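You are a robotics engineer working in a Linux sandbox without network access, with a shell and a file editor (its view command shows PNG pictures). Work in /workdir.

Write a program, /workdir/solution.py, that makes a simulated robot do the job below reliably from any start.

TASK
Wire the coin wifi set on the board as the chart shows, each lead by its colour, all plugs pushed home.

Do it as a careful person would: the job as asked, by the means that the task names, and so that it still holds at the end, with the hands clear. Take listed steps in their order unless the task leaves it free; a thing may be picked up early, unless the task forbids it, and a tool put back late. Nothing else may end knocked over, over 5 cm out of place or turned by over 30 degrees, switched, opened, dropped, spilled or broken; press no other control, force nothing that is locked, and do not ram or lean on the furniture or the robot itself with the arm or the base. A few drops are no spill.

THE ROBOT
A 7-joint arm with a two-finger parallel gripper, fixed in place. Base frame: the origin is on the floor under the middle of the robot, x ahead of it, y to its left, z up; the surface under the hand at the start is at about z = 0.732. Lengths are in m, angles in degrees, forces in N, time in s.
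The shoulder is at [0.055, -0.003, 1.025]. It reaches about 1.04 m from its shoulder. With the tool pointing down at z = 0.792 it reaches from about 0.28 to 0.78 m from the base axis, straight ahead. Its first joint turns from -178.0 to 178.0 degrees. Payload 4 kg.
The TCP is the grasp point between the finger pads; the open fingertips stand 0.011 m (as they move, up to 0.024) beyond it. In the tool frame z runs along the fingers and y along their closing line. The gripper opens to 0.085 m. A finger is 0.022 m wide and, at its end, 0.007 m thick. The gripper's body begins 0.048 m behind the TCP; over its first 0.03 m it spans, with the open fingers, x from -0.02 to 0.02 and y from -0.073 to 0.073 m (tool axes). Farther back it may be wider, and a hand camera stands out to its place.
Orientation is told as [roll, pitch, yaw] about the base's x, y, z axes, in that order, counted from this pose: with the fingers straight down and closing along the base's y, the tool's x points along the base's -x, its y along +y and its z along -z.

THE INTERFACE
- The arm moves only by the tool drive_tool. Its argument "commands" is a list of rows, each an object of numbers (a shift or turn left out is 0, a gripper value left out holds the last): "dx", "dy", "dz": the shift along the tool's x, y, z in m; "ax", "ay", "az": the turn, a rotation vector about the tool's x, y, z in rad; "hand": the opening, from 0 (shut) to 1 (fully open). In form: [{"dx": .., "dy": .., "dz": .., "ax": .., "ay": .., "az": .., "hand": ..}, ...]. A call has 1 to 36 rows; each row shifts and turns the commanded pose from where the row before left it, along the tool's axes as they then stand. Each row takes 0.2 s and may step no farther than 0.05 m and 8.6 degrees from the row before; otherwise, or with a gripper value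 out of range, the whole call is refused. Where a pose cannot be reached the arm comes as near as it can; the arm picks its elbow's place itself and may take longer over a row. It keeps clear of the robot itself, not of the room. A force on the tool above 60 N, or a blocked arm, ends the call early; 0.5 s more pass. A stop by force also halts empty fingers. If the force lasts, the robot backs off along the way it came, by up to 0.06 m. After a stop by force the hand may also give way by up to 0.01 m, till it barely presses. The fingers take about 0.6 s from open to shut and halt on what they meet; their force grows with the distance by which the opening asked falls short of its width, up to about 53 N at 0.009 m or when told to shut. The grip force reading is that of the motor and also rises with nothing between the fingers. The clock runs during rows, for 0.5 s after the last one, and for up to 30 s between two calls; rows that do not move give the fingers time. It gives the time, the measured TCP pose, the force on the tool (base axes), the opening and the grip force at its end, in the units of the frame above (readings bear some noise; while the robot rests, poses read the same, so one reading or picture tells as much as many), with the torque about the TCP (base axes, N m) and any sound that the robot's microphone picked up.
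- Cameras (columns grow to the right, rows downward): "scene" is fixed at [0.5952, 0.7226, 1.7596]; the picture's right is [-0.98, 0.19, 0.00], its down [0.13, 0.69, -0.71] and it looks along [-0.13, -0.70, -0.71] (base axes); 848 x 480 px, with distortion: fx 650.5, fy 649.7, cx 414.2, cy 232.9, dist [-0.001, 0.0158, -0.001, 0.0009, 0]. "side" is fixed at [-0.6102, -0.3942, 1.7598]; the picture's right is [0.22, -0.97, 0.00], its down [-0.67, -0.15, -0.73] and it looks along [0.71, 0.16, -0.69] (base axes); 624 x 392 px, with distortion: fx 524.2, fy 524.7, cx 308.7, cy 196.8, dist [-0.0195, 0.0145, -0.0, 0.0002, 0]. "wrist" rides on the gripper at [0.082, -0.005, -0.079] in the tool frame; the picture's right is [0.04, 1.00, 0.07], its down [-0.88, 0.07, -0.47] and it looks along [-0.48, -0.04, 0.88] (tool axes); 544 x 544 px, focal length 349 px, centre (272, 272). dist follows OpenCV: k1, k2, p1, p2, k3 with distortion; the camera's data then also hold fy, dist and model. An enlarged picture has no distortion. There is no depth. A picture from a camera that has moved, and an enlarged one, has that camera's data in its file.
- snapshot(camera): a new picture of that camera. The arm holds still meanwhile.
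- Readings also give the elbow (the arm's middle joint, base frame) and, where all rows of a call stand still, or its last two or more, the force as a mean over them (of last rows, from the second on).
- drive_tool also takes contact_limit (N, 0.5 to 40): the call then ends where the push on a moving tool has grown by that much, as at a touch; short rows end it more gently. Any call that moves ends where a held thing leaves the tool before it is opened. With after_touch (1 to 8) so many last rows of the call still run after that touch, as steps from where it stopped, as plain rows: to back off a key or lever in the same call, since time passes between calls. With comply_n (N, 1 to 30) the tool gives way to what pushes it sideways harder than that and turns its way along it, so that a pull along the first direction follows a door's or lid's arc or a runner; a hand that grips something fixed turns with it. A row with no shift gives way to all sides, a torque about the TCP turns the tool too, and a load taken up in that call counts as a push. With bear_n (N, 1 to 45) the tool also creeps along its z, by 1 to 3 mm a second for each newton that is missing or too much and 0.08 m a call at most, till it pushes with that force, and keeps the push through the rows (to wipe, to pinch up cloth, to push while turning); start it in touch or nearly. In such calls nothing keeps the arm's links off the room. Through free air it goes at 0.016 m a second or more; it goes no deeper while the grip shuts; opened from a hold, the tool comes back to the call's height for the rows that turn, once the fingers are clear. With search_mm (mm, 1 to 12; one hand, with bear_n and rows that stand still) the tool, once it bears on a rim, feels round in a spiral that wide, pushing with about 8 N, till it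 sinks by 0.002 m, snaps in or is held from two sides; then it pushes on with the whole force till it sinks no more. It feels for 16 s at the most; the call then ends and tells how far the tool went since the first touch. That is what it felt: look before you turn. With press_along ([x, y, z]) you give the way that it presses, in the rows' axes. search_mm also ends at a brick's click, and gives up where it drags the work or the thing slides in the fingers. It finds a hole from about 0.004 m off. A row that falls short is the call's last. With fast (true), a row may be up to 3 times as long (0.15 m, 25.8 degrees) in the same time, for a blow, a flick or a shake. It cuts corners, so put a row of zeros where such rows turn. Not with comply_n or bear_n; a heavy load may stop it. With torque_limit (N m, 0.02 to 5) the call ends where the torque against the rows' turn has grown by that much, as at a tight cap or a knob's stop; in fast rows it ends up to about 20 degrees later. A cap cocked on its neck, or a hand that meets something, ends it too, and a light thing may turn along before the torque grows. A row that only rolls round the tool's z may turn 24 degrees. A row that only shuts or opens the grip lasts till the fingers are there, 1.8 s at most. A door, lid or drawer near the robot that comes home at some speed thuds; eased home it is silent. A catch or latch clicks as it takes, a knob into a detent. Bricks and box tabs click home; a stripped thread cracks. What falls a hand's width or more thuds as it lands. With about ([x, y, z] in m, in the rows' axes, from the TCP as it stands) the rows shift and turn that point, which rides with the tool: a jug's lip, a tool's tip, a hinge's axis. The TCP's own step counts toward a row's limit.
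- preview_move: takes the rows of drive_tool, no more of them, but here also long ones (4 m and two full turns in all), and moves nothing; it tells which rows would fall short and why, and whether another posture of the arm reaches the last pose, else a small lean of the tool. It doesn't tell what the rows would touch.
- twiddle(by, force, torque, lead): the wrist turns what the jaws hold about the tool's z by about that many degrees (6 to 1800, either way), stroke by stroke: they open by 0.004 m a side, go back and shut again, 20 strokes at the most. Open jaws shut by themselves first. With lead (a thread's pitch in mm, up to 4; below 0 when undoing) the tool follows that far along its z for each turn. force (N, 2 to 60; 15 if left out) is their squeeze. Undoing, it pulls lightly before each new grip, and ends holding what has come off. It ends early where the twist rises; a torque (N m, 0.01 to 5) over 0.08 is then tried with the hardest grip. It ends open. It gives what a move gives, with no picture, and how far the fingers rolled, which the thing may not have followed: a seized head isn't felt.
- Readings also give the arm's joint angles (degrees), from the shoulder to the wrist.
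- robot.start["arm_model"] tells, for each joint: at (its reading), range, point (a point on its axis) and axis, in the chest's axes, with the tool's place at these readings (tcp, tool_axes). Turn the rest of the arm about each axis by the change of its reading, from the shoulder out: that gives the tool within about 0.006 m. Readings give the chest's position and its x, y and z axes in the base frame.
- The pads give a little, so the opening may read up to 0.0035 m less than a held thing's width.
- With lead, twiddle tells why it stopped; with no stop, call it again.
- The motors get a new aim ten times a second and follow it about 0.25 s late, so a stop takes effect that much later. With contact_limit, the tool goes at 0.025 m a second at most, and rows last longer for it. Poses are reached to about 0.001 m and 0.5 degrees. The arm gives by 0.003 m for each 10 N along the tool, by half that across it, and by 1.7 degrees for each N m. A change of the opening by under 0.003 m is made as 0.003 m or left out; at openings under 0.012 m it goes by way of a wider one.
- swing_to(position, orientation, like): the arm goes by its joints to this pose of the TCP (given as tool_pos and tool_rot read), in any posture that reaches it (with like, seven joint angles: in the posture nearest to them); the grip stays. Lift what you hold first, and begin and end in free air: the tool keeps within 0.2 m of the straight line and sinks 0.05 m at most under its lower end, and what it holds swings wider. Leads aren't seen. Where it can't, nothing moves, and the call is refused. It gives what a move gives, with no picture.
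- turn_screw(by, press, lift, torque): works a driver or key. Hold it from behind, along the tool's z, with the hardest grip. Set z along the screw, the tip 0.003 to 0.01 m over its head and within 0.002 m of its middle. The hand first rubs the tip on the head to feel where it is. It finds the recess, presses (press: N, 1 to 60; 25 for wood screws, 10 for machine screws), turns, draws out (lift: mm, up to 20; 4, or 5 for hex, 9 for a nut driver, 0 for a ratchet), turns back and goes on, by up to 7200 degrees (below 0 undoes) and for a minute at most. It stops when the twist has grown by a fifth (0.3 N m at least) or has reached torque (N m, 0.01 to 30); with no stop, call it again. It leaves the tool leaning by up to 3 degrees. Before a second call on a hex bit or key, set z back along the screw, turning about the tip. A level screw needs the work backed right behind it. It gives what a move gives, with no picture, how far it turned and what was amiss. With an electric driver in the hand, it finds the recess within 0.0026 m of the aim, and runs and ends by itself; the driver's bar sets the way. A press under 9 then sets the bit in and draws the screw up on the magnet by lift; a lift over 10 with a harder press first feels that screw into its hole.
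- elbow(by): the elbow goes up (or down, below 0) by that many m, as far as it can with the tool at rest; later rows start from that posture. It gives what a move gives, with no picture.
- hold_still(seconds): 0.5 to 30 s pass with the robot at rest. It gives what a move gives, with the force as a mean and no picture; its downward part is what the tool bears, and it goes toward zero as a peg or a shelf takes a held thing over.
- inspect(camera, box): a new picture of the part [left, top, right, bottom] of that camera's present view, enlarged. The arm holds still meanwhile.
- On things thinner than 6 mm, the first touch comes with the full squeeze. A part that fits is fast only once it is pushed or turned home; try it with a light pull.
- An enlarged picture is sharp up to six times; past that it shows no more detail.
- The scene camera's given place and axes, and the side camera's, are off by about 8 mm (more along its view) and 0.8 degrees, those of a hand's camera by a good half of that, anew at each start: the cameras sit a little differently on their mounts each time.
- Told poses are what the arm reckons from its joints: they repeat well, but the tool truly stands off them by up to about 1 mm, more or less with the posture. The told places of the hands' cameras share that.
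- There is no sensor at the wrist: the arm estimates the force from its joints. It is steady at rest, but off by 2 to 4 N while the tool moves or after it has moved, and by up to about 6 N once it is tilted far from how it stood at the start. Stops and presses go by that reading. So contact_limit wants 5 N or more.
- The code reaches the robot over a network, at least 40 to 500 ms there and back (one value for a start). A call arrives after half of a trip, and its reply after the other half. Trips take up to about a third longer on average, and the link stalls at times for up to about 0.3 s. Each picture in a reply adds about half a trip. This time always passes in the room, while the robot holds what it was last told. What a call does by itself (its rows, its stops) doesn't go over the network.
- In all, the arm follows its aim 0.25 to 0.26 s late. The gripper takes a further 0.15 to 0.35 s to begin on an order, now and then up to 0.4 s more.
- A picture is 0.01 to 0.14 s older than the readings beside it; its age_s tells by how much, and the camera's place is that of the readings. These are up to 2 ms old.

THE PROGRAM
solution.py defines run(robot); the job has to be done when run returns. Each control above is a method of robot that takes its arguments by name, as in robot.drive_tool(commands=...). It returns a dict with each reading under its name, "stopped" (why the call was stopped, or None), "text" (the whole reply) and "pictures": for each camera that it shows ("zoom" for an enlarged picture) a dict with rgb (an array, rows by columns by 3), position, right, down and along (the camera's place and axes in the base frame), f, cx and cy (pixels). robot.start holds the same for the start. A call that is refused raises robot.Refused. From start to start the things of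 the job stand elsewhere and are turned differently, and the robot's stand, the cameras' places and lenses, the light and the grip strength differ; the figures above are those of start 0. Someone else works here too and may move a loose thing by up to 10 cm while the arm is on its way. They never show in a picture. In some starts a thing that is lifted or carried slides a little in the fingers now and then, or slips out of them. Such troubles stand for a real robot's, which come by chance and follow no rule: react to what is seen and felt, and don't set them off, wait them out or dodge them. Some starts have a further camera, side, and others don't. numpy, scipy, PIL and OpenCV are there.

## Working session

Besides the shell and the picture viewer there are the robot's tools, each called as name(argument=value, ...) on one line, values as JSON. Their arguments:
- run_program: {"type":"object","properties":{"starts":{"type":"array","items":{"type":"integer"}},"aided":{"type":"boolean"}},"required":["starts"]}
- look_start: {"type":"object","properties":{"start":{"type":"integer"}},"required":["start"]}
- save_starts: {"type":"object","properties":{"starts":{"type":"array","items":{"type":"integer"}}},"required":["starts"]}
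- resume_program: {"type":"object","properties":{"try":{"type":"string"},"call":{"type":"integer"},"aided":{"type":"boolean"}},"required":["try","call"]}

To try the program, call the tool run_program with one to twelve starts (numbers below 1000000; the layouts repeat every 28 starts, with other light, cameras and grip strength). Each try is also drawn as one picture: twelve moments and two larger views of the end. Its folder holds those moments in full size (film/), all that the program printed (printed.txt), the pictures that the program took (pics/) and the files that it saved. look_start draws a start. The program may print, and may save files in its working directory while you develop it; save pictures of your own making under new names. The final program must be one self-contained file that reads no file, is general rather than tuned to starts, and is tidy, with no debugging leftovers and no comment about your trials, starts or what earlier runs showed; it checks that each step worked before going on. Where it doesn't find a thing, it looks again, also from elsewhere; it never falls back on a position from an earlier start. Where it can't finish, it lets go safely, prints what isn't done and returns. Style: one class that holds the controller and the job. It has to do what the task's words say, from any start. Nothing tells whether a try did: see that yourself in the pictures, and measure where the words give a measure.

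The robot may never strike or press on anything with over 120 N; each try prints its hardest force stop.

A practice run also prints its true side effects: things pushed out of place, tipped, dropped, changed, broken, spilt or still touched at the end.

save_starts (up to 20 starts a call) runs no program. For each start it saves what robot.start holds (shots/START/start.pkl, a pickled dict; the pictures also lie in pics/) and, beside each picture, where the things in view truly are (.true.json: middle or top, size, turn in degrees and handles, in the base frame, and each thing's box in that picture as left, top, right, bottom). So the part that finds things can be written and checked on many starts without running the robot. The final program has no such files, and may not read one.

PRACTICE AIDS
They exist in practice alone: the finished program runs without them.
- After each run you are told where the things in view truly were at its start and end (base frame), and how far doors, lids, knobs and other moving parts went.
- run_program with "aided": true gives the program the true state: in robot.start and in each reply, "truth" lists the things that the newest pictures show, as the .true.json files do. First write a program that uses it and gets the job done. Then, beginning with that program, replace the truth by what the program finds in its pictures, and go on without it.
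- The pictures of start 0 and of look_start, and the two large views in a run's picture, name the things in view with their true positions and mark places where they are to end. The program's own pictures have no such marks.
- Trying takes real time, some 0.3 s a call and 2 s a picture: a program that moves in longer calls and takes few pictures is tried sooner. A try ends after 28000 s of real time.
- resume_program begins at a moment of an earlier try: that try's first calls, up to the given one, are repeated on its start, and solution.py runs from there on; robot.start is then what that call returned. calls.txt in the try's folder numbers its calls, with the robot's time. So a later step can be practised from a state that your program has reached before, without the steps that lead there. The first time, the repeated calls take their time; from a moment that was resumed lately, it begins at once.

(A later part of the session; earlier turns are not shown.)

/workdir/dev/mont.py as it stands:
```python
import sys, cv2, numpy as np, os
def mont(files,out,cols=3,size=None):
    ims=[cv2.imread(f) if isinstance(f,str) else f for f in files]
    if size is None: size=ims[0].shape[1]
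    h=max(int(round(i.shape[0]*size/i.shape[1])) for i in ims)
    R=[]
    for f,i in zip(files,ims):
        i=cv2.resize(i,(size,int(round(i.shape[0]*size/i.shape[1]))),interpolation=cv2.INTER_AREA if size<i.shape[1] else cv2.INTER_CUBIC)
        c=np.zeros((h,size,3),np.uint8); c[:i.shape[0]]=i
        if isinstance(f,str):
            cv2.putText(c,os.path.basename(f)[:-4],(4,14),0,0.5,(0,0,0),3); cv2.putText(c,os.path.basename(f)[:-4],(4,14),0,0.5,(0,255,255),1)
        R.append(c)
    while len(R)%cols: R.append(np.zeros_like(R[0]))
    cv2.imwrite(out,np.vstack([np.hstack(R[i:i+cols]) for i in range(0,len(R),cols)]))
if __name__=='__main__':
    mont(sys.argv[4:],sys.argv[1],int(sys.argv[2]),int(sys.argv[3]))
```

run_program(starts=[100,102,78,79,80,81,82,83,88])

```text
start 100: the simulator could not run this start; take another

start 102: the program ran to its end; ended at 1499 s after 1061 calls; force stops 0; side effects: none; picture: runs/020_start102/film.png
truly, at the start (base frame, m): blue lead middle [0.422, -0.398, 0.737]; blue plug middle [0.593, -0.26, 0.74], turned -53.0 degrees; blue plug middle [0.301, -0.566, 0.74], turned 134.0 degrees; red lead middle [0.554, -0.328, 0.737]; red plug middle [0.638, -0.236, 0.739], turned -6.0 degrees; red plug middle [0.468, -0.424, 0.739], turned 146.0 degrees; yellow lead middle [0.242, -0.515, 0.738]; yellow plug middle [0.389, -0.436, 0.74], turned -46.0 degrees; yellow plug middle [0.151, -0.621, 0.74], turned -169.0 degrees; orange lead middle [0.48, -0.258, 0.737]; orange plug middle [0.62, -0.137, 0.739], turned -49.0 degrees; orange plug middle [0.339, -0.379, 0.739], turned 131.0 degrees; white lead middle [0.163, -0.488, 0.737]; white plug middle [0.256, -0.411, 0.738], turned -36.0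 degrees; white plug middle [0.068, -0.554, 0.738], turned 107.0 degrees; green lead middle [0.545, -0.164, 0.737]
truly, at the end (base frame, m): blue lead middle [0.679, -0.397, 0.837]; blue plug middle [0.532, -0.439, 0.782], turned 40.0 degrees; blue plug middle [0.75, -0.274, 0.784], turned 41.0 degrees; red lead middle [0.69, -0.354, 0.855]; red plug middle [0.702, -0.314, 0.786], turned 18.0 degrees; red plug middle [0.65, -0.36, 0.795], turned -5.0 degrees; yellow lead middle [0.344, -0.63, 0.852]; yellow plug middle [0.389, -0.556, 0.782], turned 40.0 degrees; yellow plug middle [0.237, -0.677, 0.788], turned 40.0 degrees; orange lead middle [0.545, -0.511, 0.839]; orange plug middle [0.435, -0.579, 0.784], turned 164.0 degrees; orange plug middle [0.588, -0.411, 0.795], turned 63.0 degrees; white lead middle [0.607, -0.446, 0.836]; white plug middle [0.619, -0.385, 0.796], turned 40.0 degrees; white plug middle [0.553, -0.484, 0.785], turned 37.0 degrees; green lead middle [0.484, -0.509, 0.84]
seated 14

start 78: the program ran to its end; ended at 1978 s after 1192 calls; force stops 0; side effects: none; picture: runs/020_start78/film.png
truly, at the start (base frame, m): blue lead middle [0.52, 0.002, 0.742]; blue plug middle [0.51, 0.228, 0.748], turned 2.0 degrees; blue plug middle [0.53, -0.224, 0.745], turned -178.0 degrees; red lead middle [0.499, 0.199, 0.742]; red plug middle [0.55, 0.303, 0.745], turned -61.0 degrees; red plug middle [0.485, 0.081, 0.744], turned 166.0 degrees; yellow lead middle [0.499, -0.194, 0.742]; yellow plug middle [0.471, -0.019, 0.745], turned 9.0 degrees; yellow plug middle [0.528, -0.369, 0.745], turned -171.0 degrees; orange lead middle [0.44, 0.157, 0.741]; orange plug middle [0.474, 0.338, 0.744], turned -10.0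 degrees; orange plug middle [0.429, -0.025, 0.744], turned -177.0 degrees; white lead middle [0.462, -0.29, 0.741]; white plug middle [0.448, -0.162, 0.743], turned 17.0 degrees; white plug middle [0.444, -0.413, 0.743], turned 143.0 degrees; green lead middle [0.359, 0.151, 0.742]
truly, at the end (base frame, m): blue lead middle [0.677, 0.152, 0.846]; blue plug middle [0.614, 0.018, 0.787], turned 91.0 degrees; blue plug middle [0.627, 0.291, 0.789], turned 90.0 degrees; red lead middle [0.653, 0.213, 0.835]; red plug middle [0.629, 0.16, 0.8], turned 179.0 degrees; red plug middle [0.626, 0.229, 0.791], turned 79.0 degrees; yellow lead middle [0.632, -0.254, 0.867]; yellow plug middle [0.612, -0.166, 0.787], turned 90.0 degrees; yellow plug middle [0.607, -0.36, 0.793], turned 90.0 degrees; orange lead middle [0.673, -0.029, 0.854]; orange plug middle [0.659, -0.146, 0.789], turned -101.0 degrees; orange plug middle [0.628, 0.079, 0.8], turned 86.0 degrees; white lead middle [0.672, 0.072, 0.844]; white plug middle [0.629, 0.12, 0.8], turned 91.0 degrees; white plug middle [0.661, 0.005, 0.79], turned 89.0 degrees; green lead middle [0.633, -0.062, 0.835]
seated 14

start 79: the program ran to its end; ended at 2426 s after 1386 calls; force stops 0; side effects: none; picture: runs/020_start79/film.png
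truly, at the start (base frame, m): blue lead middle [0.385, -0.332, 0.737]; blue plug middle [0.552, -0.182, 0.741], turned -54.0 degrees; blue plug middle [0.253, -0.512, 0.741], turned 136.0 degrees; red lead middle [0.47, -0.095, 0.741]; red plug middle [0.583, -0.059, 0.74], turned -96.0 degrees; red plug middle [0.426, -0.197, 0.74], turned 177.0 degrees; yellow lead middle [0.322, -0.352, 0.74]; yellow plug middle [0.398, -0.233, 0.741], turned 5.0 degrees; yellow plug middle [0.186, -0.427, 0.741], turned 161.0 degrees; orange lead middle [0.453, -0.111, 0.737]; orange plug middle [0.572, 0.028, 0.74], turned -56.0 degrees; orange plug middle [0.328, -0.246, 0.74], turned 133.0 degrees; white lead middle [0.24, -0.468, 0.738]; white plug middle [0.267, -0.341, 0.74], turned -5.0 degrees; white plug middle [0.19, -0.587, 0.739], turned 152.0 degrees; green lead middle [0.441, -0.087, 0.738]
truly, at the end (base frame, m): blue lead middle [0.626, -0.235, 0.868]; blue plug middle [0.701, -0.104, 0.785], turned -131.0 degrees; blue plug middle [0.513, -0.303, 0.783], turned -130.0 degrees; red lead middle [0.666, -0.19, 0.847]; red plug middle [0.66, -0.151, 0.786], turned 26.0 degrees; red plug middle [0.617, -0.205, 0.796], turned 60.0 degrees; yellow lead middle [0.33, -0.535, 0.841]; yellow plug middle [0.392, -0.442, 0.783], turned 49.0 degrees; yellow plug middle [0.262, -0.587, 0.789], turned 49.0 degrees; orange lead middle [0.534, -0.366, 0.852]; orange plug middle [0.441, -0.457, 0.784], turned 101.0 degrees; orange plug middle [0.564, -0.266, 0.796], turned 46.0 degrees; white lead middle [0.586, -0.301, 0.846]; white plug middle [0.59, -0.235, 0.796], turned 49.0 degrees; white plug middle [0.54, -0.343, 0.786], turned 47.0 degrees; green lead middle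 [0.482, -0.377, 0.834]
seated 14

start 80: the program ran to its end; ended at 2474 s after 1520 calls; force stops 0; side effects: none; picture: runs/020_start80/film.png
truly, at the start (base frame, m): blue lead middle [0.281, -0.5, 0.738]; blue plug middle [0.459, -0.361, 0.741], turned -52.0 degrees; blue plug middle [0.102, -0.64, 0.741], turned 128.0 degrees; red lead middle [0.503, -0.245, 0.741]; red plug middle [0.602, -0.178, 0.741], turned -37.0 degrees; red plug middle [0.389, -0.283, 0.74], turned 134.0 degrees; yellow lead middle [0.225, -0.467, 0.738]; yellow plug middle [0.369, -0.366, 0.741], turned -50.0 degrees; yellow plug middle [0.106, -0.589, 0.741], turned 149.0 degrees; orange lead middle [0.428, -0.298, 0.738]; orange plug middle [0.594, -0.214, 0.74], turned -63.0 degrees; orange plug middle [0.263, -0.381, 0.74], turned 117.0 degrees; white lead middle [0.09, -0.539, 0.738]; white plug middle [0.137, -0.423, 0.74], turned 1.0 degrees; white plug middle [0.037, -0.656, 0.739], turned 146.0 degrees; green lead middle [0.402, -0.257, 0.738]
truly, at the end (base frame, m): blue lead middle [0.585, -0.406, 0.854]; blue plug middle [0.661, -0.289, 0.785], turned 37.0 degrees; blue plug middle [0.438, -0.449, 0.783], turned 38.0 degrees; red lead middle [0.609, -0.376, 0.839]; red plug middle [0.612, -0.327, 0.787], turned 40.0 degrees; red plug middle [0.559, -0.373, 0.796], turned 44.0 degrees; yellow lead middle [0.246, -0.633, 0.85]; yellow plug middle [0.293, -0.561, 0.783], turned 37.0 degrees; yellow plug middle [0.137, -0.677, 0.789], turned 38.0 degrees; orange lead middle [0.444, -0.522, 0.856]; orange plug middle [0.496, -0.422, 0.796], turned 26.0 degrees; orange plug middle [0.338, -0.585, 0.785], turned 82.0 degrees; white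 lead middle [0.509, -0.461, 0.847]; white plug middle [0.528, -0.397, 0.797], turned 39.0 degrees; white plug middle [0.458, -0.493, 0.786], turned 39.0 degrees; green lead middle [0.389, -0.514, 0.834]
seated 14

start 81: the program ran to its end; ended at 1755 s after 1171 calls; force stops 0; side effects: none; picture: runs/020_start81/film.png
truly, at the start (base frame, m): blue lead middle [0.337, -0.491, 0.741]; blue plug middle [0.517, -0.353, 0.744], turned -61.0 degrees; blue plug middle [0.15, -0.615, 0.744], turned 108.0 degrees; red lead middle [0.483, -0.275, 0.741]; red plug middle [0.602, -0.227, 0.743], turned -78.0 degrees; red plug middle [0.383, -0.35, 0.743], turned 122.0 degrees; yellow lead middle [0.248, -0.599, 0.741]; yellow plug middle [0.379, -0.487, 0.744], turned -49.0 degrees; yellow plug middle [0.101, -0.678, 0.744], turned 90.0 degrees; orange lead middle [0.456, -0.259, 0.741]; orange plug middle [0.591, -0.133, 0.743], turned -47.0 degrees; orange plug middle [0.32, -0.385, 0.743], turned 133.0 degrees; white lead middle [0.146, -0.526, 0.741]; white plug middle [0.226, -0.43, 0.742], turned -71.0 degrees; white plug middle [0.078, -0.636, 0.742], turned 146.0 degrees; green lead middle [0.445, -0.222, 0.741]
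truly, at the end (base frame, m): blue lead middle [0.619, -0.411, 0.87]; blue plug middle [0.694, -0.295, 0.787], turned 42.0 degrees; blue plug middle [0.485, -0.472, 0.786], turned 42.0 degrees; red lead middle [0.655, -0.371, 0.842]; red plug middle [0.599, -0.386, 0.798], turned 99.0 degrees; red plug middle [0.649, -0.336, 0.789], turned 42.0 degrees; yellow lead middle [0.288, -0.65, 0.832]; yellow plug middle [0.204, -0.724, 0.791], turned -138.0 degrees; yellow plug middle [0.349, -0.595, 0.785], turned 43.0 degrees; orange lead middle [0.491, -0.544, 0.864]; orange plug middle [0.541, -0.439, 0.798], turned 26.0 degrees; orange plug middle [0.396, -0.615, 0.787], turned 67.0 degrees; white lead middle [0.556, -0.472, 0.84]; white plug middle [0.57, -0.412, 0.799], turned 43.0 degrees; white plug middle [0.507, -0.514, 0.789], turned -138.0 degrees; green lead middle [0.438, -0.547, 0.835]
seated 14

start 82: the program ran to its end; ended at 1505 s after 1022 calls; force stops 0; side effects: none; picture: runs/020_start82/film.png
truly, at the start (base frame, m): blue lead middle [0.484, -0.386, 0.733]; blue plug middle [0.644, -0.225, 0.737], turned -44.0 degrees; blue plug middle [0.313, -0.535, 0.737], turned 125.0 degrees; red lead middle [0.526, -0.289, 0.736]; red plug middle [0.609, -0.198, 0.736], turned -29.0 degrees; red plug middle [0.411, -0.321, 0.736], turned 75.0 degrees; yellow lead middle [0.328, -0.543, 0.736]; yellow plug middle [0.465, -0.442, 0.737], turned -59.0 degrees; yellow plug middle [0.214, -0.667, 0.737], turned 123.0 degrees; orange lead middle [0.45, -0.282, 0.733]; orange plug middle [0.558, -0.16, 0.736], turned -34.0 degrees; orange plug middle [0.308, -0.387, 0.736], turned 132.0 degrees; white lead middle [0.178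, -0.582, 0.733]; white plug middle [0.278, -0.506, 0.735], turned -28.0 degrees; white plug middle [0.081, -0.663, 0.735], turned 133.0 degrees; green lead middle [0.48, -0.337, 0.735]
truly, at the end (base frame, m): blue lead middle [0.646, -0.422, 0.846]; blue plug middle [0.511, -0.479, 0.779], turned 46.0 degrees; blue plug middle [0.707, -0.289, 0.781], turned 46.0 degrees; red lead middle [0.669, -0.373, 0.834]; red plug middle [0.664, -0.335, 0.783], turned 27.0 degrees; red plug middle [0.619, -0.387, 0.793], turned 101.0 degrees; yellow lead middle [0.336, -0.687, 0.857]; yellow plug middle [0.246, -0.75, 0.785], turned 47.0 degrees; yellow plug middle [0.382, -0.613, 0.779], turned 46.0 degrees; orange lead middle [0.523, -0.541, 0.839]; orange plug middle [0.431, -0.63, 0.781], turned 113.0 degrees; orange plug middle [0.562, -0.445, 0.793], turned 72.0 degrees; white lead middle [0.586, -0.483, 0.842]; white plug middle [0.591, -0.416, 0.793], turned 47.0 degrees; white plug middle [0.537, -0.521, 0.783], turned 48.0 degrees; green lead middle [0.472, -0.553, 0.838]
seated 14

start 83: the program ran to its end; ended at 1483 s after 1020 calls; force stops 0; side effects: none; picture: runs/020_start83/film.png
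truly, at the start (base frame, m): blue lead middle [0.528, -0.101, 0.74]; blue plug middle [0.547, 0.123, 0.742], turned -6.0 degrees; blue plug middle [0.499, -0.325, 0.742], turned 173.0 degrees; red lead middle [0.53, 0.158, 0.74]; red plug middle [0.586, 0.253, 0.742], turned -37.0 degrees; red plug middle [0.476, 0.053, 0.742], turned 150.0 degrees; yellow lead middle [0.46, -0.225, 0.74]; yellow plug middle [0.483, -0.05, 0.742], turned -8.0 degrees; yellow plug middle [0.437, -0.401, 0.743], turned 172.0 degrees; orange lead middle [0.474, 0.077, 0.739]; orange plug middle [0.49, 0.242, 0.742], turned 25.0 degrees; orange plug middle [0.421, -0.099, 0.742], turned 157.0 degrees; white lead middle [0.392, -0.337, 0.74]; white plug middle [0.362, -0.211, 0.741], turned 14.0 degrees; white plug middle [0.44, -0.449, 0.741], turned -148.0 degrees; green lead middle [0.422, 0.138, 0.739]
truly, at the end (base frame, m): blue lead middle [0.678, 0.089, 0.863]; blue plug middle [0.61, -0.035, 0.784], turned 83.0 degrees; blue plug middle [0.658, 0.234, 0.786], turned 82.0 degrees; red lead middle [0.673, 0.152, 0.843]; red plug middle [0.65, 0.174, 0.787], turned 71.0 degrees; red plug middle [0.643, 0.103, 0.797], turned 96.0 degrees; yellow lead middle [0.596, -0.307, 0.861]; yellow plug middle [0.583, -0.216, 0.784], turned 81.0 degrees; yellow plug middle [0.554, -0.409, 0.79], turned 82.0 degrees; orange lead middle [0.662, -0.085, 0.855]; orange plug middle [0.632, 0.025, 0.797], turned 76.0 degrees; orange plug middle [0.632, -0.203, 0.786], turned 62.0 degrees; white lead middle [0.67, 0.012, 0.848]; white plug middle [0.638, 0.065, 0.797], turned 84.0 degrees; white plug middle [0.654, -0.053, 0.787], turned 83.0 degrees; green lead middle [0.622, -0.113, 0.83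]
seated 14

start 88: the program ran to its end; ended at 2745 s after 1965 calls; force stops 0; side effects: none; picture: runs/020_start88/film.png
truly, at the start (base frame, m): blue lead middle [0.311, -0.524, 0.731]; blue plug middle [0.483, -0.4, 0.734], turned -20.0 degrees; blue plug middle [0.15, -0.667, 0.734], turned 140.0 degrees; red lead middle [0.452, -0.32, 0.733]; red plug middle [0.577, -0.285, 0.734], turned -78.0 degrees; red plug middle [0.336, -0.372, 0.733], turned 109.0 degrees; yellow lead middle [0.239, -0.546, 0.732]; yellow plug middle [0.406, -0.492, 0.734], turned -67.0 degrees; yellow plug middle [0.088, -0.632, 0.734], turned 123.0 degrees; orange lead middle [0.443, -0.353, 0.731]; orange plug middle [0.581, -0.23, 0.733], turned -48.0 degrees; orange plug middle [0.305, -0.476, 0.733], turned 132.0 degrees; white lead middle [0.12, -0.569, 0.731]; white plug middle [0.225, -0.495, 0.732], turned -48.0 degrees; white plug middle [0.008, -0.632, 0.732], turned 120.0 degrees; green lead middle [0.454, -0.271, 0.731]
truly, at the end (base frame, m): blue lead middle [0.566, -0.498, 0.864]; blue plug middle [0.659, -0.387, 0.777], turned 41.0 degrees; blue plug middle [0.441, -0.553, 0.775], turned 39.0 degrees; red lead middle [0.606, -0.462, 0.845]; red plug middle [0.613, -0.426, 0.779], turned 2.0 degrees; red plug middle [0.559, -0.474, 0.788], turned 69.0 degrees; yellow lead middle [0.256, -0.746, 0.84]; yellow plug middle [0.148, -0.79, 0.781], turned 40.0 degrees; yellow plug middle [0.299, -0.668, 0.775], turned 40.0 degrees; orange lead middle [0.449, -0.596, 0.84]; orange plug middle [0.499, -0.523, 0.788], turned 18.0 degrees; orange plug middle [0.344, -0.69, 0.777], turned 72.0 degrees; white lead middle [0.509, -0.555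, 0.84]; white plug middle [0.529, -0.498, 0.788], turned 41.0 degrees; white plug middle [0.461, -0.596, 0.778], turned 41.0 degrees; green lead middle [0.395, -0.62, 0.833]
seated 14
```

```bash
cd /workdir && ./sm 020
```

```text
102: WH WH RE RE OR OR GR GR PU PU YE YE BL bl:awk@948 BL refused@1038 check 1061 t1498 END 14 wall 1653 cpu 110
78: WH6 WH RE2 RE2 OR3 or:moved@522 OR GR GR PU PU YE YE BL bl:awk@1084 BL check 1192 t1977 END 14 wall 1934 cpu 113
79: WH3 WH RE RE OR OR GR GR PU PU4 YE2 ye:awk@865 YE bl:awk@1024 bl:awk@1098 bl:awk@1164 BL bl:awk@1279 BL check 1386 t2425 END 14 wall 2357 cpu 169
80: WH WH RE RE OR OR GR GR PU PU YE YE bl:awk@934 bl:awk@1007 bl:awk@1071 bl:awk@1155 bl:awk@1228 bl:awk@1311 BL bl:awk@1424 BL check 1520 t2473 END 14 wall 2252 cpu 172
81: WH WH RE RE OR OR GR gr:awk@562 gr:awk@600 GR PU PU YE ye:awk@934 YE BL BL check 1171 t1755 END 14 wall 1950 cpu 140
82: WH WH RE RE OR OR GR GR PU PU YE YE BL bl:awk@920 BL check 1022 t1505 END 14 wall 1654 cpu 111
83: WH WH RE RE OR OR GR GR PU PU YE YE BL bl:awk@917 BL check 1020 t1483 END 14 wall 1642 cpu 104
88: tug@101 tug@105 wh:caught@112 WH tug@257 tug@259 wh:noin@262 tug@320 tug@322 tug@324 tug@326 wh:caught@329 wh:unseen@394 wh:moved@425 RE RE OR OR PU PU YE YE tug@1068 tug@1070 wh:unseen@1074 tug@1135 wh:unseen@1141 wh:noin@1203 wh:awk@1240 wh:moved@1273 wh:moved@1306 wh:grip@1347 hooked@1467 hooked@1471 hooked@1475 hooked@1479 WH4 stop@1486 hooked@1487 hooked@1491 hooked@1495 POP@1497 gr:stop@1499 check{'supply 12VB'} OR GR GR BL BL4 check 1965 t2744 END 14 wall 2937 cpu 174
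```

View /workdir/runs/020_start88/film.png

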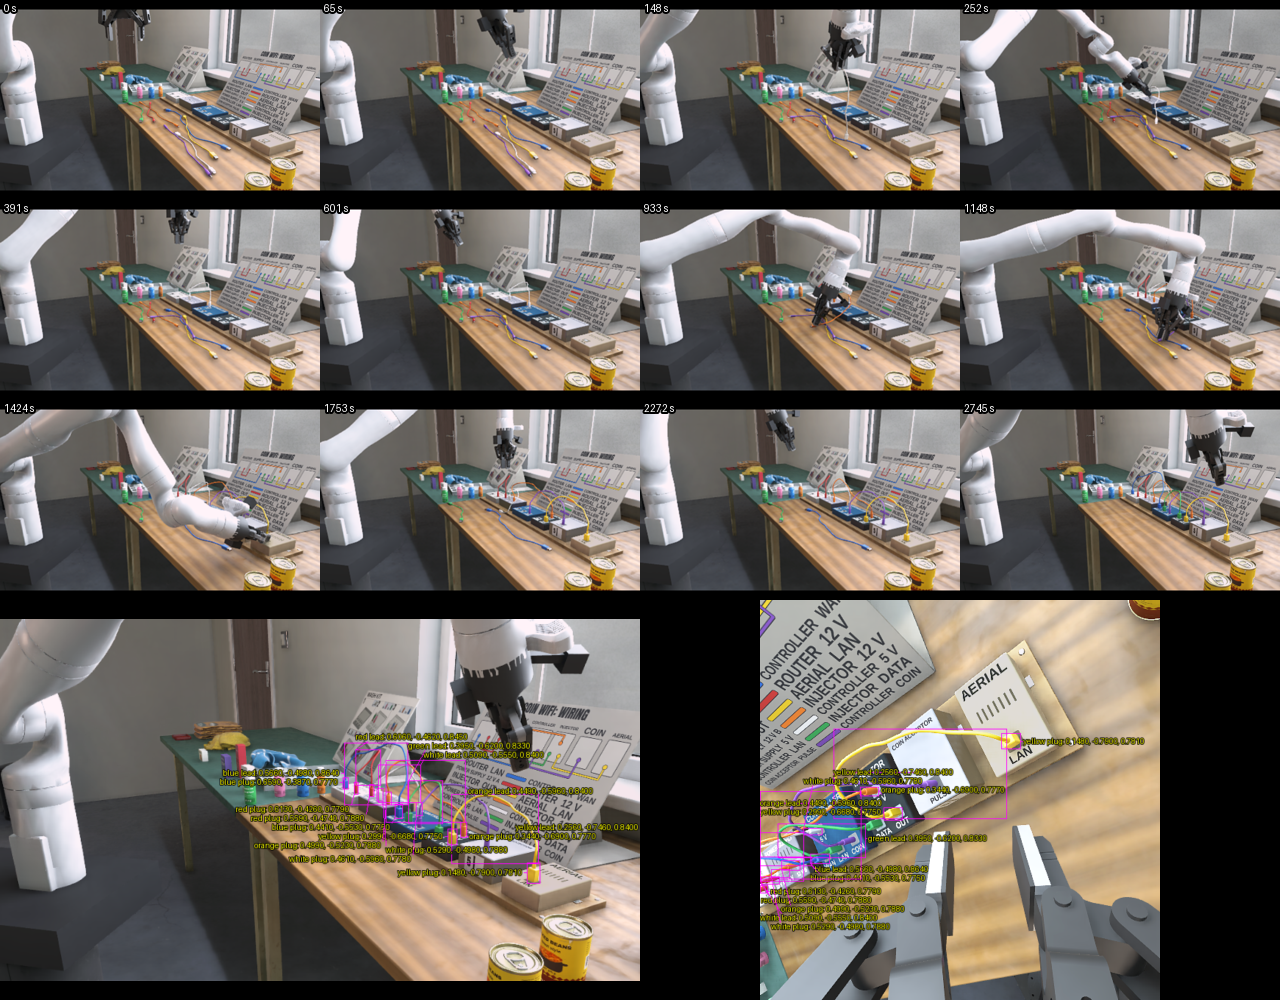

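```bash
cd /workdir && ./lg 020_start88 60 430 230
```

```text
78 survey 7 white usb-c [348.6 -242.3 4 ] yaw -8 pitch 0 score 1.00 | white usb-a [92.1 -209.5 6 ] yaw -179 pitch 0 score 1.00 | white usb-c [299.1 -192 16.2] yaw -15 pitch -64 score 0.67
87 measure white usb-a [92 -211.6 3.2] yaw -177 pitch 0 roll -3 fit 0.54 
88 plan supply 5V 19 cost 1.53 slant 51 clutter 1.3 open 24 room -0.8 rolls [-63.9 -4.3] swerve 0 n 45 cam B yz -0.04
95 pre 0.64 [0.8 0 0 ]
100 grip w 14.8 gap 14.8 dp [0 0.1 1 ] [1.7 -0.3 0.3]
101 TUG [111.2 -210.2 62.6] [-0.8 -0.1 -0.5]  2: the force on the tool changed by as much as was asked; the commanded pos
105 TUG [4.5 -158.5 139.6] [-1.4 0.8 0 ]  1: the force on the tool changed by as much as was asked; the commanded pos
112 SETBACK white the lead was caught on the way
126 survey 3 white usb-c [80.5 -217 9.9] yaw 140 pitch -15 score 0.99 | white usb-c [248.2 -198.8 9.4] yaw 89 pitch 10 score 0.98 | white usb-c [293 -191.1 9.9] yaw -20 pitch -28 score 0.75
135 measure white usb-a [80.2 -217.1 9.3] yaw 142 pitch -22 roll -8 fit 0.62 
136 plan supply 5V 50 cost 0.16 slant 45 clutter 0.0 open 24 room 6.9 rolls [-102.6 -4.3] swerve 0 n 44 cam B yz -0.14
146 pre 0.58 [-0.1 0.8 -0 ]
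153 grip w 15.2 gap 14.8 dp [-0.2 0.7 -0 ] [1.8 1.5 1 ]
158 hand 0.42 w 14.8 [0.1 0.2 0.5] [-0 -1.3 0 ] [-17 52 43 108 47 -27 -70.] [0.5 -0.6 -0.2]
169 heard drive_tool snap
173 press 0.3:2 0.6:4 1.2:9 1.4:12 3.0:13 3.1:17 7.2:15 7.1:17 top [0.2 -0.4 1.3 0.1] end [0 0.2 0.6 0.1] 3
176 SEATED white
189 survey 3 white usb-c [19.6 -80.9 10.8] yaw -33 pitch -27 score 0.98 | white usb-c [-55.7 -96.6 8.5] yaw 165 pitch 1 score 0.62 | white usb-c [-9.4 -60.9 31.8] yaw -14 pitch -28 score 0.56
198 measure white usb-c [18.9 -81.2 8.9] yaw -35 pitch -30 roll 7 fit 0.72 
199 plan controller 5V 21 cost 0.69 slant 57 clutter 0.4 open 21 room -0.8 rolls [61.1 5.4] swerve 0 n 26 cam B yz 0.12
208 pre 0.69 [-0.1 0.3 -0 ]
215 grip w 12.6 gap 11.5 dp [-0.1 -1.1 -0.5] [0.5 0 7.3]
219 hand 0.32 w 12.6 [-0 0.3 -0 ] [0 -0.4 -0 ] [-64 55 -6 108 8 -38 3.] [-0.1 -1 1.9]
230 press -1.1:1 -0.1:2 -0.0:5 0.2:10 0.1:12 top [0.1 -0.3 -0.4 -2.4] end [0.1 0 -0.3 -1 ] 3
243 wiggle 17
254 press -1.0:1 -0.5:4 0.4:8 0.5:11 1.2:14 1.2:17 1.3:19 2.6:20 2.5:23 2.6:26 2.4:28 2.4:31 top [-0.8 0.4 -1.9 -0.5] end [-0.5 1.7 -2.3 5.9] 2
257 TUG [-28.6 -4.2 65.1] [-1.7 1.6 -0.7]  1: the force on the tool changed by as much as was asked; the commanded pos
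259 TUG [-28.6 -4.1 65.1] [-1.5 3.3 -0.7]  1: the force on the tool changed by as much as was asked; the commanded pos
262 SETBACK white the plug did not go in
275 survey 3 white usb-c [-63.9 -96.4 15.3] yaw 168 pitch -63 score 0.74
284 measure white usb-c [-61.8 -96.3 13.8] yaw 169 pitch -59 roll 2 fit 0.25 
296 survey 3 white usb-c [-64.6 -94.4 16.6] yaw 169 pitch -71 score 0.70 | white usb-c [-18.5 21.1 55.1] yaw -9 pitch -81 score 0.66
305 measure white usb-c [-22.8 18.2 46 ] yaw 10 pitch -76 roll 3 fit 0.42 
306 plan controller 5V 35 cost 0.87 slant 45 clutter 0.0 open 22 room 1.4 rolls [79.8 5.3] swerve 0 n 28 cam B yz 0.12
315 pre 0.36 [-0 -0.3 -0.7]
319 grip w 10.4 gap 13.3 dp [0.7 3.2 -1.3] [-2.2 2.7 6.3]
320 TUG [-11 7.9 65.6] [-0.8 -4.2 -4.2]  1: the force on the tool changed by as much as was asked; the commanded pos
322 TUG [-10.7 7.7 65.5] [0.8 -4 -3 ]  1: the force on the tool changed by as much as was asked; the commanded pos
324 TUG [-10.8 7.8 65.7] [0.2 -2.5 -7.1]  1: the force on the tool changed by as much as was asked; the commanded pos
326 TUG [-10.9 7.8 65.9] [1.8 -0.3 -6.5]  1: the force on the tool changed by as much as was asked; the commanded pos
329 SETBACK white the lead was caught on the way
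342 survey 3 white usb-c [-56.9 -96.3 9.1] yaw 166 pitch 0 score 0.76
351 measure white usb-c [-55.9 -97.4 10.6] yaw 165 pitch -4 roll 28 fit 0.28 
363 survey 3 white usb-c [-59.8 -96 8.8] yaw 167 pitch -9 score 0.65
372 measure white usb-c [-58.2 -97.1 11.2] yaw 166 pitch -3 roll -24 fit 0.29 
389 pinch cost 2.2 w 0.0 [-87.7 30.5 174.2] span 0.144 goal [-192.7 -142.1 3.7] -147 1.2
394 SETBACK white its loose plug was not to be seen
407 survey 3 white usb-c [-56.4 -96.7 9.8] yaw 166 pitch 4 score 0.78
416 measure white usb-c [-49.5 -99.3 10.6] yaw 166 pitch 1 roll -24 fit 0.38 
417 plan controller 5V 25 cost 3.67 slant 57 clutter 3.2 open 17 room 1.9 rolls [-91.4 5.4] swerve 0 n 29 cam B yz -0.41
424 pre 0.23 [0.1 0.3 0 ]
425 SETBACK white the plug has moved
```

```bash
cd /workdir && ./lg 020_start88 1010 1560 230
```

```text
1012 survey 3 white usb-c [-89.6 -35.1 50.3] yaw -100 pitch 3 score 0.53
1021 measure white usb-c [-88.7 -33 46.3] yaw -96 pitch -7 roll 67 fit 0.20 
1033 survey 3 white usb-c [-89.9 -37.4 49.9] yaw -100 pitch 2 score 0.46 | white usb-c [-32.6 18.8 74.2] yaw 124 pitch -75 score 0.45
1042 measure white usb-c [-53.2 34.8 82.4] yaw 116 pitch -70 roll -9 fit 0.20 
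1051 measure white usb-c [-88.6 -32.9 45.4] yaw -96 pitch -6 roll 66 fit 0.19 
1067 pinch cost 2.5 w 2.2 [-33.3 16.9 104.1] span 0.126 goal [-91.6 -142.1 3.7] -33 1.3
1068 TUG [-34.9 13 114.2] [-0.3 0.8 -5.7]  1: the force on the tool changed by as much as was asked; the commanded pos
1070 TUG [-37.8 5.4 116.2] [0.4 1.9 -8.5]  2: the force on the tool changed by as much as was asked; the commanded pos
1074 SETBACK white its loose plug was not to be seen
1087 survey 3 white usb-c [-89.8 -34.1 49.8] yaw -100 pitch 2 score 0.50
1096 measure white usb-c [-88.6 -32.8 45.7] yaw -95 pitch -8 roll 67 fit 0.20 
1108 survey 3 white usb-c [-18.5 13.5 62.4] yaw 8 pitch -68 score 0.62
1117 measure white usb-c [-18.1 15.7 50.3] yaw 27 pitch -63 roll -19 fit 0.18 
1134 pinch cost 2.5 w 1.9 [-40.4 15.3 125.6] span 0.131 goal [-192.7 -142.1 3.7] -147 1.3
1135 TUG [-41.5 11.6 140.5] [-0.9 0.9 -6.6]  1: the force on the tool changed by as much as was asked; the commanded pos
1141 SETBACK white its loose plug was not to be seen
1154 survey 3 white usb-c [-209.1 -108.9 8.4] yaw 165 pitch -7 score 0.99 | white usb-c [-178.4 -119.5 14.5] yaw -20 pitch 15 score 0.70 | white usb-c [-154.9 -114.4 30.5] yaw -118 pitch -25 score 0.55
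1163 measure white usb-c [-209.7 -108.7 7.9] yaw 165 pitch -7 roll -51 fit 0.70 
1164 plan controller 5V 7 cost 3.07 slant 36 clutter 0.0 open 23 room -0.8 rolls [73.1 147.7] swerve -37 n 28 cam A yz 0.26
1173 pre 0.82 [0.4 0 0.1]
1178 grip w 13.7 gap 13.6 dp [-0.5 0.6 -0.1] [0.1 1.1 0.4]
1182 hand 0.29 w 13.7 [0.3 0.3 0.4] [0 0.4 -0.3] [-49 53 -6 82 62 32 88.] [1.9 0.3 0.8]
1191 press -1.4:3 -1.4:7 -1.0:8 top [-0.8 -0.2 -1.5 -3.3] end [-0.7 0.1 -1.7 -2.1] 2
1200 elbow [-94.5, 71.8, -55.5, 96.7, 9.3, 17.7, 96.5] [-73.4, 56.4, -16.0, 97.7, -69.7, 36.9, 159.6]
1203 SETBACK white the plug did not go in
1217 survey 3 white usb-c [-122.3 -76.4 8.2] yaw -175 pitch -3 score 0.84 | white usb-c [-95.7 -77.1 9.1] yaw -3 pitch 4 score 0.57 | white usb-c [-67.6 -49.6 53.7] yaw -94 pitch -40 score 0.45
1226 measure white usb-c [-123.5 -76.6 6.8] yaw -175 pitch -1 roll -83 fit 0.72 
1226 plan controller 5V 0 NONE best 9.0
1235 pinch cost 1.1 w 2.2 [-89.6 -74 11.5] span 0.034 goal [-142.1 -152 5.7] -125 4.9
1240 SETBACK white its plug did not lie so that it could be taken
1253 survey 3 white usb-c [-119.7 -103.1 10.1] yaw -166 pitch -7 score 0.99 | white usb-c [-86.8 -97.5 18.2] yaw 10 pitch 21 score 0.57
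1262 measure white usb-c [-119.8 -103.6 9.6] yaw -166 pitch -13 roll -58 fit 0.77 
1263 plan controller 5V 13 cost 2.44 slant 66 clutter 0.4 open 18 room -1.1 rolls [-62.5 5.4] swerve 0 n 25 cam B yz -0.69
1272 pre 0.20 [0 0.2 0.3]
1273 SETBACK white the plug has moved
1286 survey 3 white usb-c [-119.5 -103.6 9.2] yaw -166 pitch -15 score 0.98 | white usb-c [-80.3 -94.9 22.5] yaw 11 pitch 28 score 0.55
1295 measure white usb-c [-119.8 -103.5 9.2] yaw -166 pitch -13 roll -58 fit 0.74 
1296 plan controller 5V 15 cost 4.15 slant 51 clutter 1.5 open 18 room -2.2 rolls [-55.9 5.3] swerve 0 n 25 cam B yz -0.69
1305 pre 0.23 [0 0.1 0.3]
1306 SETBACK white the plug has moved
1319 survey 3 white usb-c [-119.4 -103.4 10.1] yaw -166 pitch -12 score 0.98 | white usb-c [-84.3 -96.4 19 ] yaw 10 pitch 28 score 0.55
1328 measure white usb-c [-119.8 -103.5 9.2] yaw -166 pitch -13 roll -58 fit 0.69 
1329 plan controller 5V 17 cost 4.86 slant 66 clutter 0.8 open 18 room -1.5 rolls [-62.4 5.4] swerve -0 n 24 cam B yz -0.69
1338 pre 0.59 [-0.2 0.3 0.5]
1345 grip w 12.9 gap 13.0 dp [-0.8 0.8 0.5] [2.1 0.4 -0.1]
1345 rolled -15.357354863842403
1347 SETBACK white the plug is not properly in the fingers
1360 survey 3 white usb-c [-119.7 -103.3 9.5] yaw -165 pitch -13 score 0.99 | white usb-c [-81.2 -94.8 19.9] yaw 12 pitch 26 score 0.55 | white usb-c [-76.9 -6.7 31.5] yaw 37 pitch -82 score 0.52
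1369 measure white usb-c [-120.1 -103.4 8.7] yaw -166 pitch -12 roll -58 fit 0.72 
1378 measure white usb-c [-120.2 -103.5 9.3] yaw -166 pitch -13 roll 58 fit 0.78 
1379 plan controller 5V 17 cost 5.61 slant 36 clutter 0.9 open 19 room -1.4 rolls [120.9 153.7] swerve -31 n 25 cam A yz 0.49
1384 elbow [-103.8, 82.1, -93.9, 74.0, 41.8, 72.0, 105.2] [-102.3, 68.0, -69.5, 74.2, 14.3, 63.4, 123.5]
1390 pre 0.81 [0.1 -0.1 -0.5]
1397 grip w 13.7 gap 13.6 dp [-0.4 -0.8 0.3] [0.1 1.7 -0.2]
1401 hand 0.26 w 13.7 [0 -0.1 -0.1] [0 -0.1 0.1] [-54 52 -12 85 71 30 88.] [0.8 -0.1 -0.2]
1414 press -1.2:4 -0.4:4 -0.3:8 0.3:11 0.4:15 top [-0.2 -0.2 -0.1 -2.5] end [0.3 0.3 -0.8 -2.2] 2
1424 press -1.0:4 -0.9:7 -0.9:10 top [0.1 -0.3 -1 -2.7] end [0 0 -1.7 -0.5] 2
1435 press -0.2:4 -0.1:7 -0.1:10 top [-0.2 0 0.7 -1.6] end [-0 0.4 0.8 -1.3] 3
1449 wiggle 17
1455 heard drive_tool snap
1455 wiggle 30
1464 press -0.5:3 0.6:5 0.7:7 1.7:9 1.9:11 1.8:15 1.9:19 3.6:20 3.6:23 3.6:26 3.6:30 3.3:34 7.6:32 7.6:35 top [0.3 -0.5 0.8 -1.4] end [0.6 0.6 1.1 -0.4] 2
1467 HOOKED 0 [-42.9 -12.4 87.7] [1.3 3.2 -3.8]  1: the force on the tool changed by as much as was asked; the commanded pos
1471 HOOKED 55 [-34.2 -35.3 91.8] [0.7 3.4 -4.9]  1: the force on the tool changed by as much as was asked; the commanded pos
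1475 HOOKED -25 [-41.3 -16.3 90.2] [-0 3.8 -6.8]  1: the force on the tool changed by as much as was asked; the commanded pos
1479 HOOKED 60 [-35.2 -37.3 89.3] [0.5 3.5 -5.6]  1: the force on the tool changed by as much as was asked; the commanded pos
1483 SEATED white
1486 STOP drive_tool  8: the arm was blocked [-81.2, 54.4, -46.2, 92.1, 59.3, 37.9, 56.5]
1487 HOOKED 0 [-70.3 -94.5 71.2] [0.1 6.8 -6.7]  1: the force on the tool changed by as much as was asked; the commanded pos
1491 HOOKED 55 [-68.7 -106 78.2] [-0.3 5.9 -5.6]  1: the force on the tool changed by as much as was asked; the commanded pos
1495 HOOKED -25 [-65.2 -102.1 87.4] [0.6 3.8 -7.5]  1: the force on the tool changed by as much as was asked; the commanded pos
1497 heard drive_tool pop
1499 SETBACK green the arm was stopped on its way
1546 CHECK lost {'supply 12VB'} con 5V 0.38 0.0|sup 5V 0.45 -0.1|rou12V 0.68 -0.3|sup2VA 0.69 -0.2|inj12V 0.48 0.1|sup2VB 0.02 0.1|sup2VB 0.01 0.1|conOIN 0.46 -0.1|coiLSE 0.72 -0.0|aerLAN 0.54 -0.4|injOUT 0.58 0.2|
```

```bash
cd /workdir && sed -n '98,113p;243,263p' runs/020_start88/calls.txt | cut -c1-220; ls runs/020_start88/*.jpg | head -30 | xargs -n1 basename | tr '\n' ' '; cd runs/020_start88; python3 ../../dev/mont.py /tmp/m.png 4 400 0095_pre.jpg 0101_tug.jpg 0105_tug.jpg 0208_pre.jpg 0219_hand.jpg 0257_tug.jpg 0262_setback.jpg 0315_pre.jpg 2>&1 | tail -1
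```

```text
98 113.8 s drive_tool
99 114.6 s drive_tool
100 116.2 s drive_tool
101 118.8 s drive_tool
102 118.9 s inspect
103 125.5 s drive_tool
104 134.5 s drive_tool
105 135.8 s drive_tool
106 135.9 s inspect
107 147.8 s drive_tool
108 157.8 s drive_tool
109 161.1 s drive_tool
110 162.9 s drive_tool
111 164.6 s drive_tool
112 174.5 s drive_tool
113 174.6 s inspect
243 359.4 s drive_tool
244 360.3 s drive_tool
245 361.2 s drive_tool
246 362.0 s drive_tool
247 362.9 s drive_tool
248 363.7 s drive_tool
249 364.5 s drive_tool
250 365.3 s drive_tool
251 366.2 s drive_tool
252 367.0 s drive_tool
253 367.9 s drive_tool
254 368.7 s drive_tool
255 369.8 s drive_tool
256 370.9 s drive_tool
257 372.1 s drive_tool
258 372.2 s inspect
259 373.5 s drive_tool
260 373.7 s inspect
261 375.4 s drive_tool
262 383.8 s drive_tool
263 383.9 s inspect
0078_survey.jpg 0087_measure.jpg 0095_pre.jpg 0102_tug.jpg 0106_tug.jpg 0113_setback.jpg 0126_survey.jpg 0135_measure.jpg 0146_pre.jpg 0158_hand.jpg 0177_seated.jpg 0189_survey.jpg 0198_measure.jpg 0208_pre.jpg 0219_hand.jpg 0258_tug.jpg 0260_tug.jpg 0263_setback.jpg 0275_survey.jpg 0284_measure.jpg 0296_survey.jpg 0305_measure.jpg 0315_pre.jpg 0321_tug.jpg 0323_tug.jpg 0325_tug.jpg 0327_tug.jpg 0330_setback.jpg 0342_survey.jpg 0351_measure.jpg AttributeError: 'NoneType' object has no attribute 'shape'
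```

```bash
cd /workdir/runs/020_start88; python3 ../../dev/mont.py /tmp/m.png 4 480 0095_pre.jpg 0102_tug.jpg 0106_tug.jpg 0208_pre.jpg 0219_hand.jpg 0258_tug.jpg 0263_setback.jpg 0315_pre.jpg 2>&1 | tail -1
```

```text
(no output)
```

View /tmp/m.png

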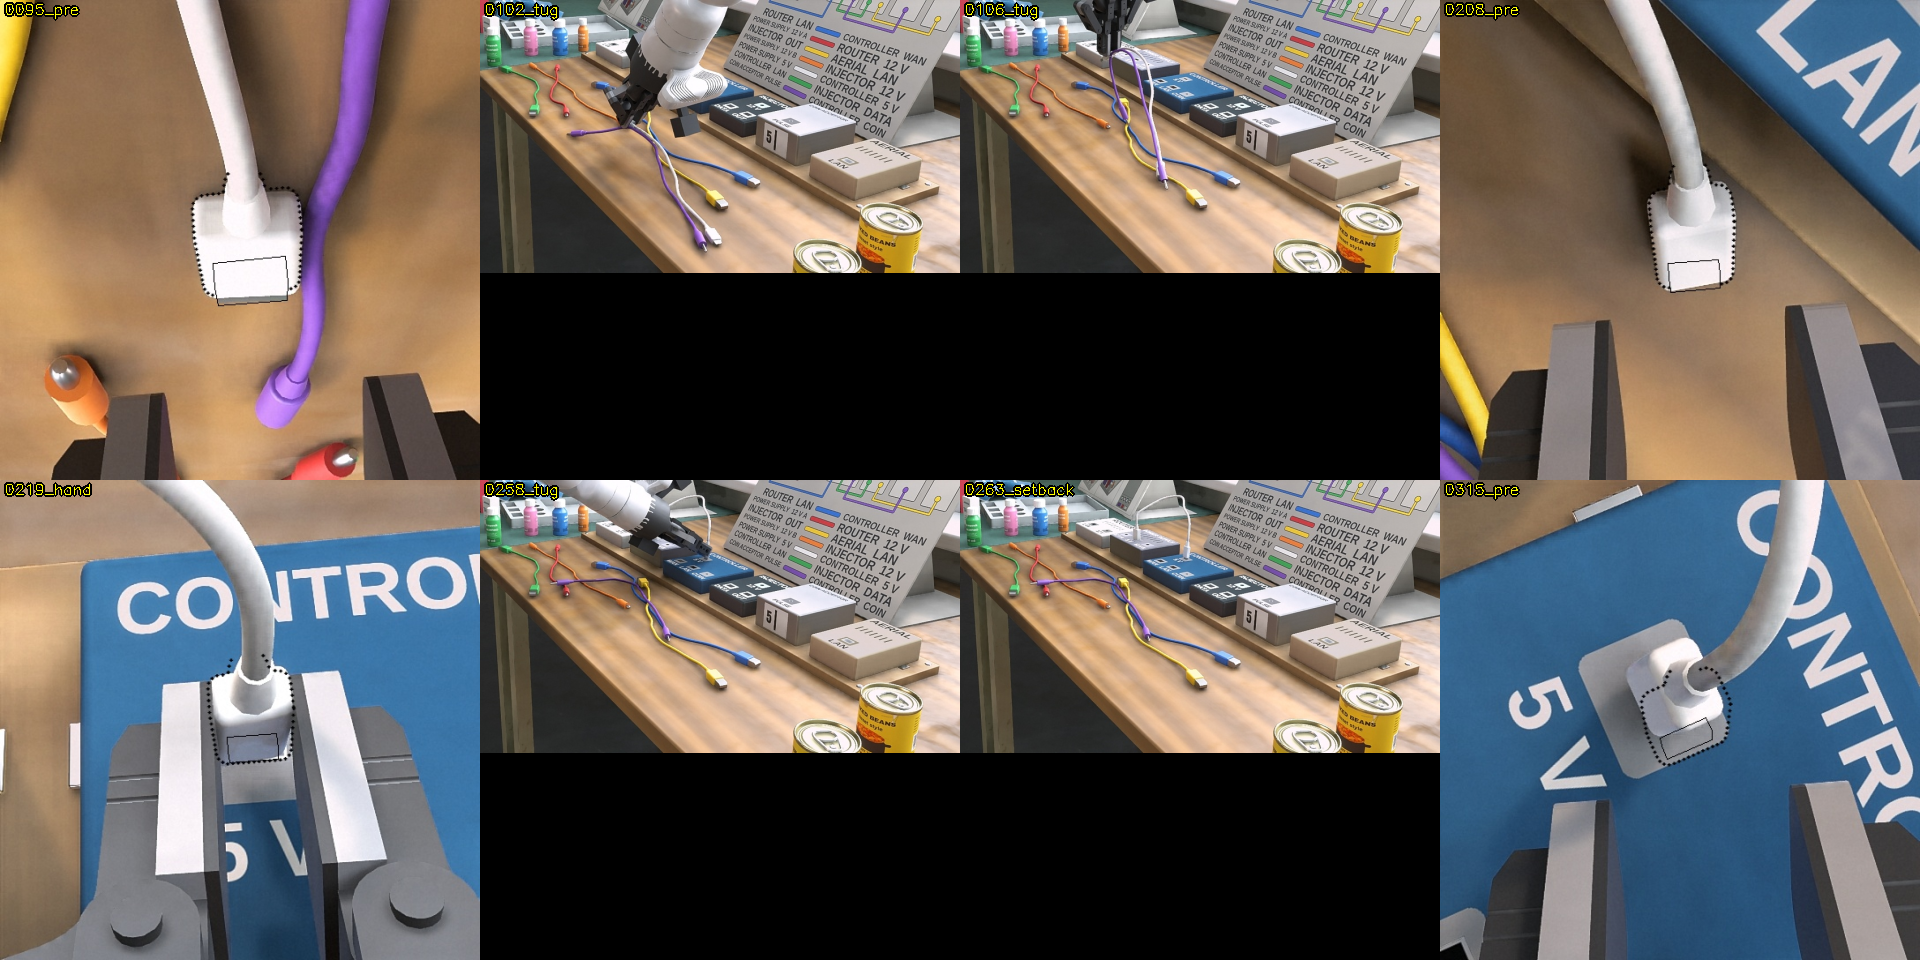

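```bash
cd /workdir/runs/020_start88; python3 - <<'E'
import cv2,numpy as np
ims=[]
for n in ['1272_pre','1305_pre','1401_hand']:
    ims.append(cv2.resize(cv2.imread(n+'.jpg'),(500,500)))
top=np.hstack(ims)
r=[]
for n in ['1468_hooked','1472_hooked','1480_hooked','1488_hooked','1496_hooked','1500_setback']:
    im=cv2.imread(n+'.jpg')[0:200,60:360]; r.append(cv2.resize(im,(500,333),interpolation=cv2.INTER_CUBIC))
cv2.imwrite('/tmp/m.png',np.vstack([top,np.hstack(r[:3]),np.hstack(r[3:])]))
E
cd /workdir; grep -h " pre " runs/0{15,17,20}_*/log.txt | awk '{print $4}' | sort -n | head -30 | tr '\n' ' '; echo; grep -B3 "has moved" runs/0{15,17,20}_*/log.txt | grep -E " pre | measure " | cut -c1-150
```

```text
0.20 0.20 0.23 0.23 0.29 0.30 0.31 0.34 0.34 0.35 0.35 0.35 0.36 0.37 0.38 0.38 0.38 0.42 0.42 0.42 0.43 0.43 0.43 0.44 0.44 0.44 0.46 0.47 0.48 0.48 
runs/017_start70/log.txt-958 t1487 measure yellow rj45 [ -29.5 -243.6    6.1] yaw -125 pitch 1 roll -1 fit 0.83 
runs/017_start70/log.txt-966 t1497 pre 0.29 [ 0.1  0.1 -0. ]
runs/020_start78/log.txt-514 t795 measure orange barrel [  49.5 -157.6   15. ] yaw -174 pitch -40 roll -0 fit 0.57 
runs/020_start78/log.txt-521 t806 pre 0.20 [-0.  -1.2  0. ]
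runs/020_start88/log.txt-416 t568 measure white usb-c [-49.5 -99.3  10.6] yaw 166 pitch 1 roll -24 fit 0.38 
runs/020_start88/log.txt-424 t578 pre 0.23 [0.1 0.3 0. ]
runs/020_start88/log.txt-1262 t1814 measure white usb-c [-119.8 -103.6    9.6] yaw -166 pitch -13 roll -58 fit 0.77 
runs/020_start88/log.txt-1272 t1826 pre 0.20 [0.  0.2 0.3]
runs/020_start88/log.txt-1295 t1859 measure white usb-c [-119.8 -103.5    9.2] yaw -166 pitch -13 roll -58 fit 0.74 
runs/020_start88/log.txt-1305 t1872 pre 0.23 [0.  0.1 0.3]
```

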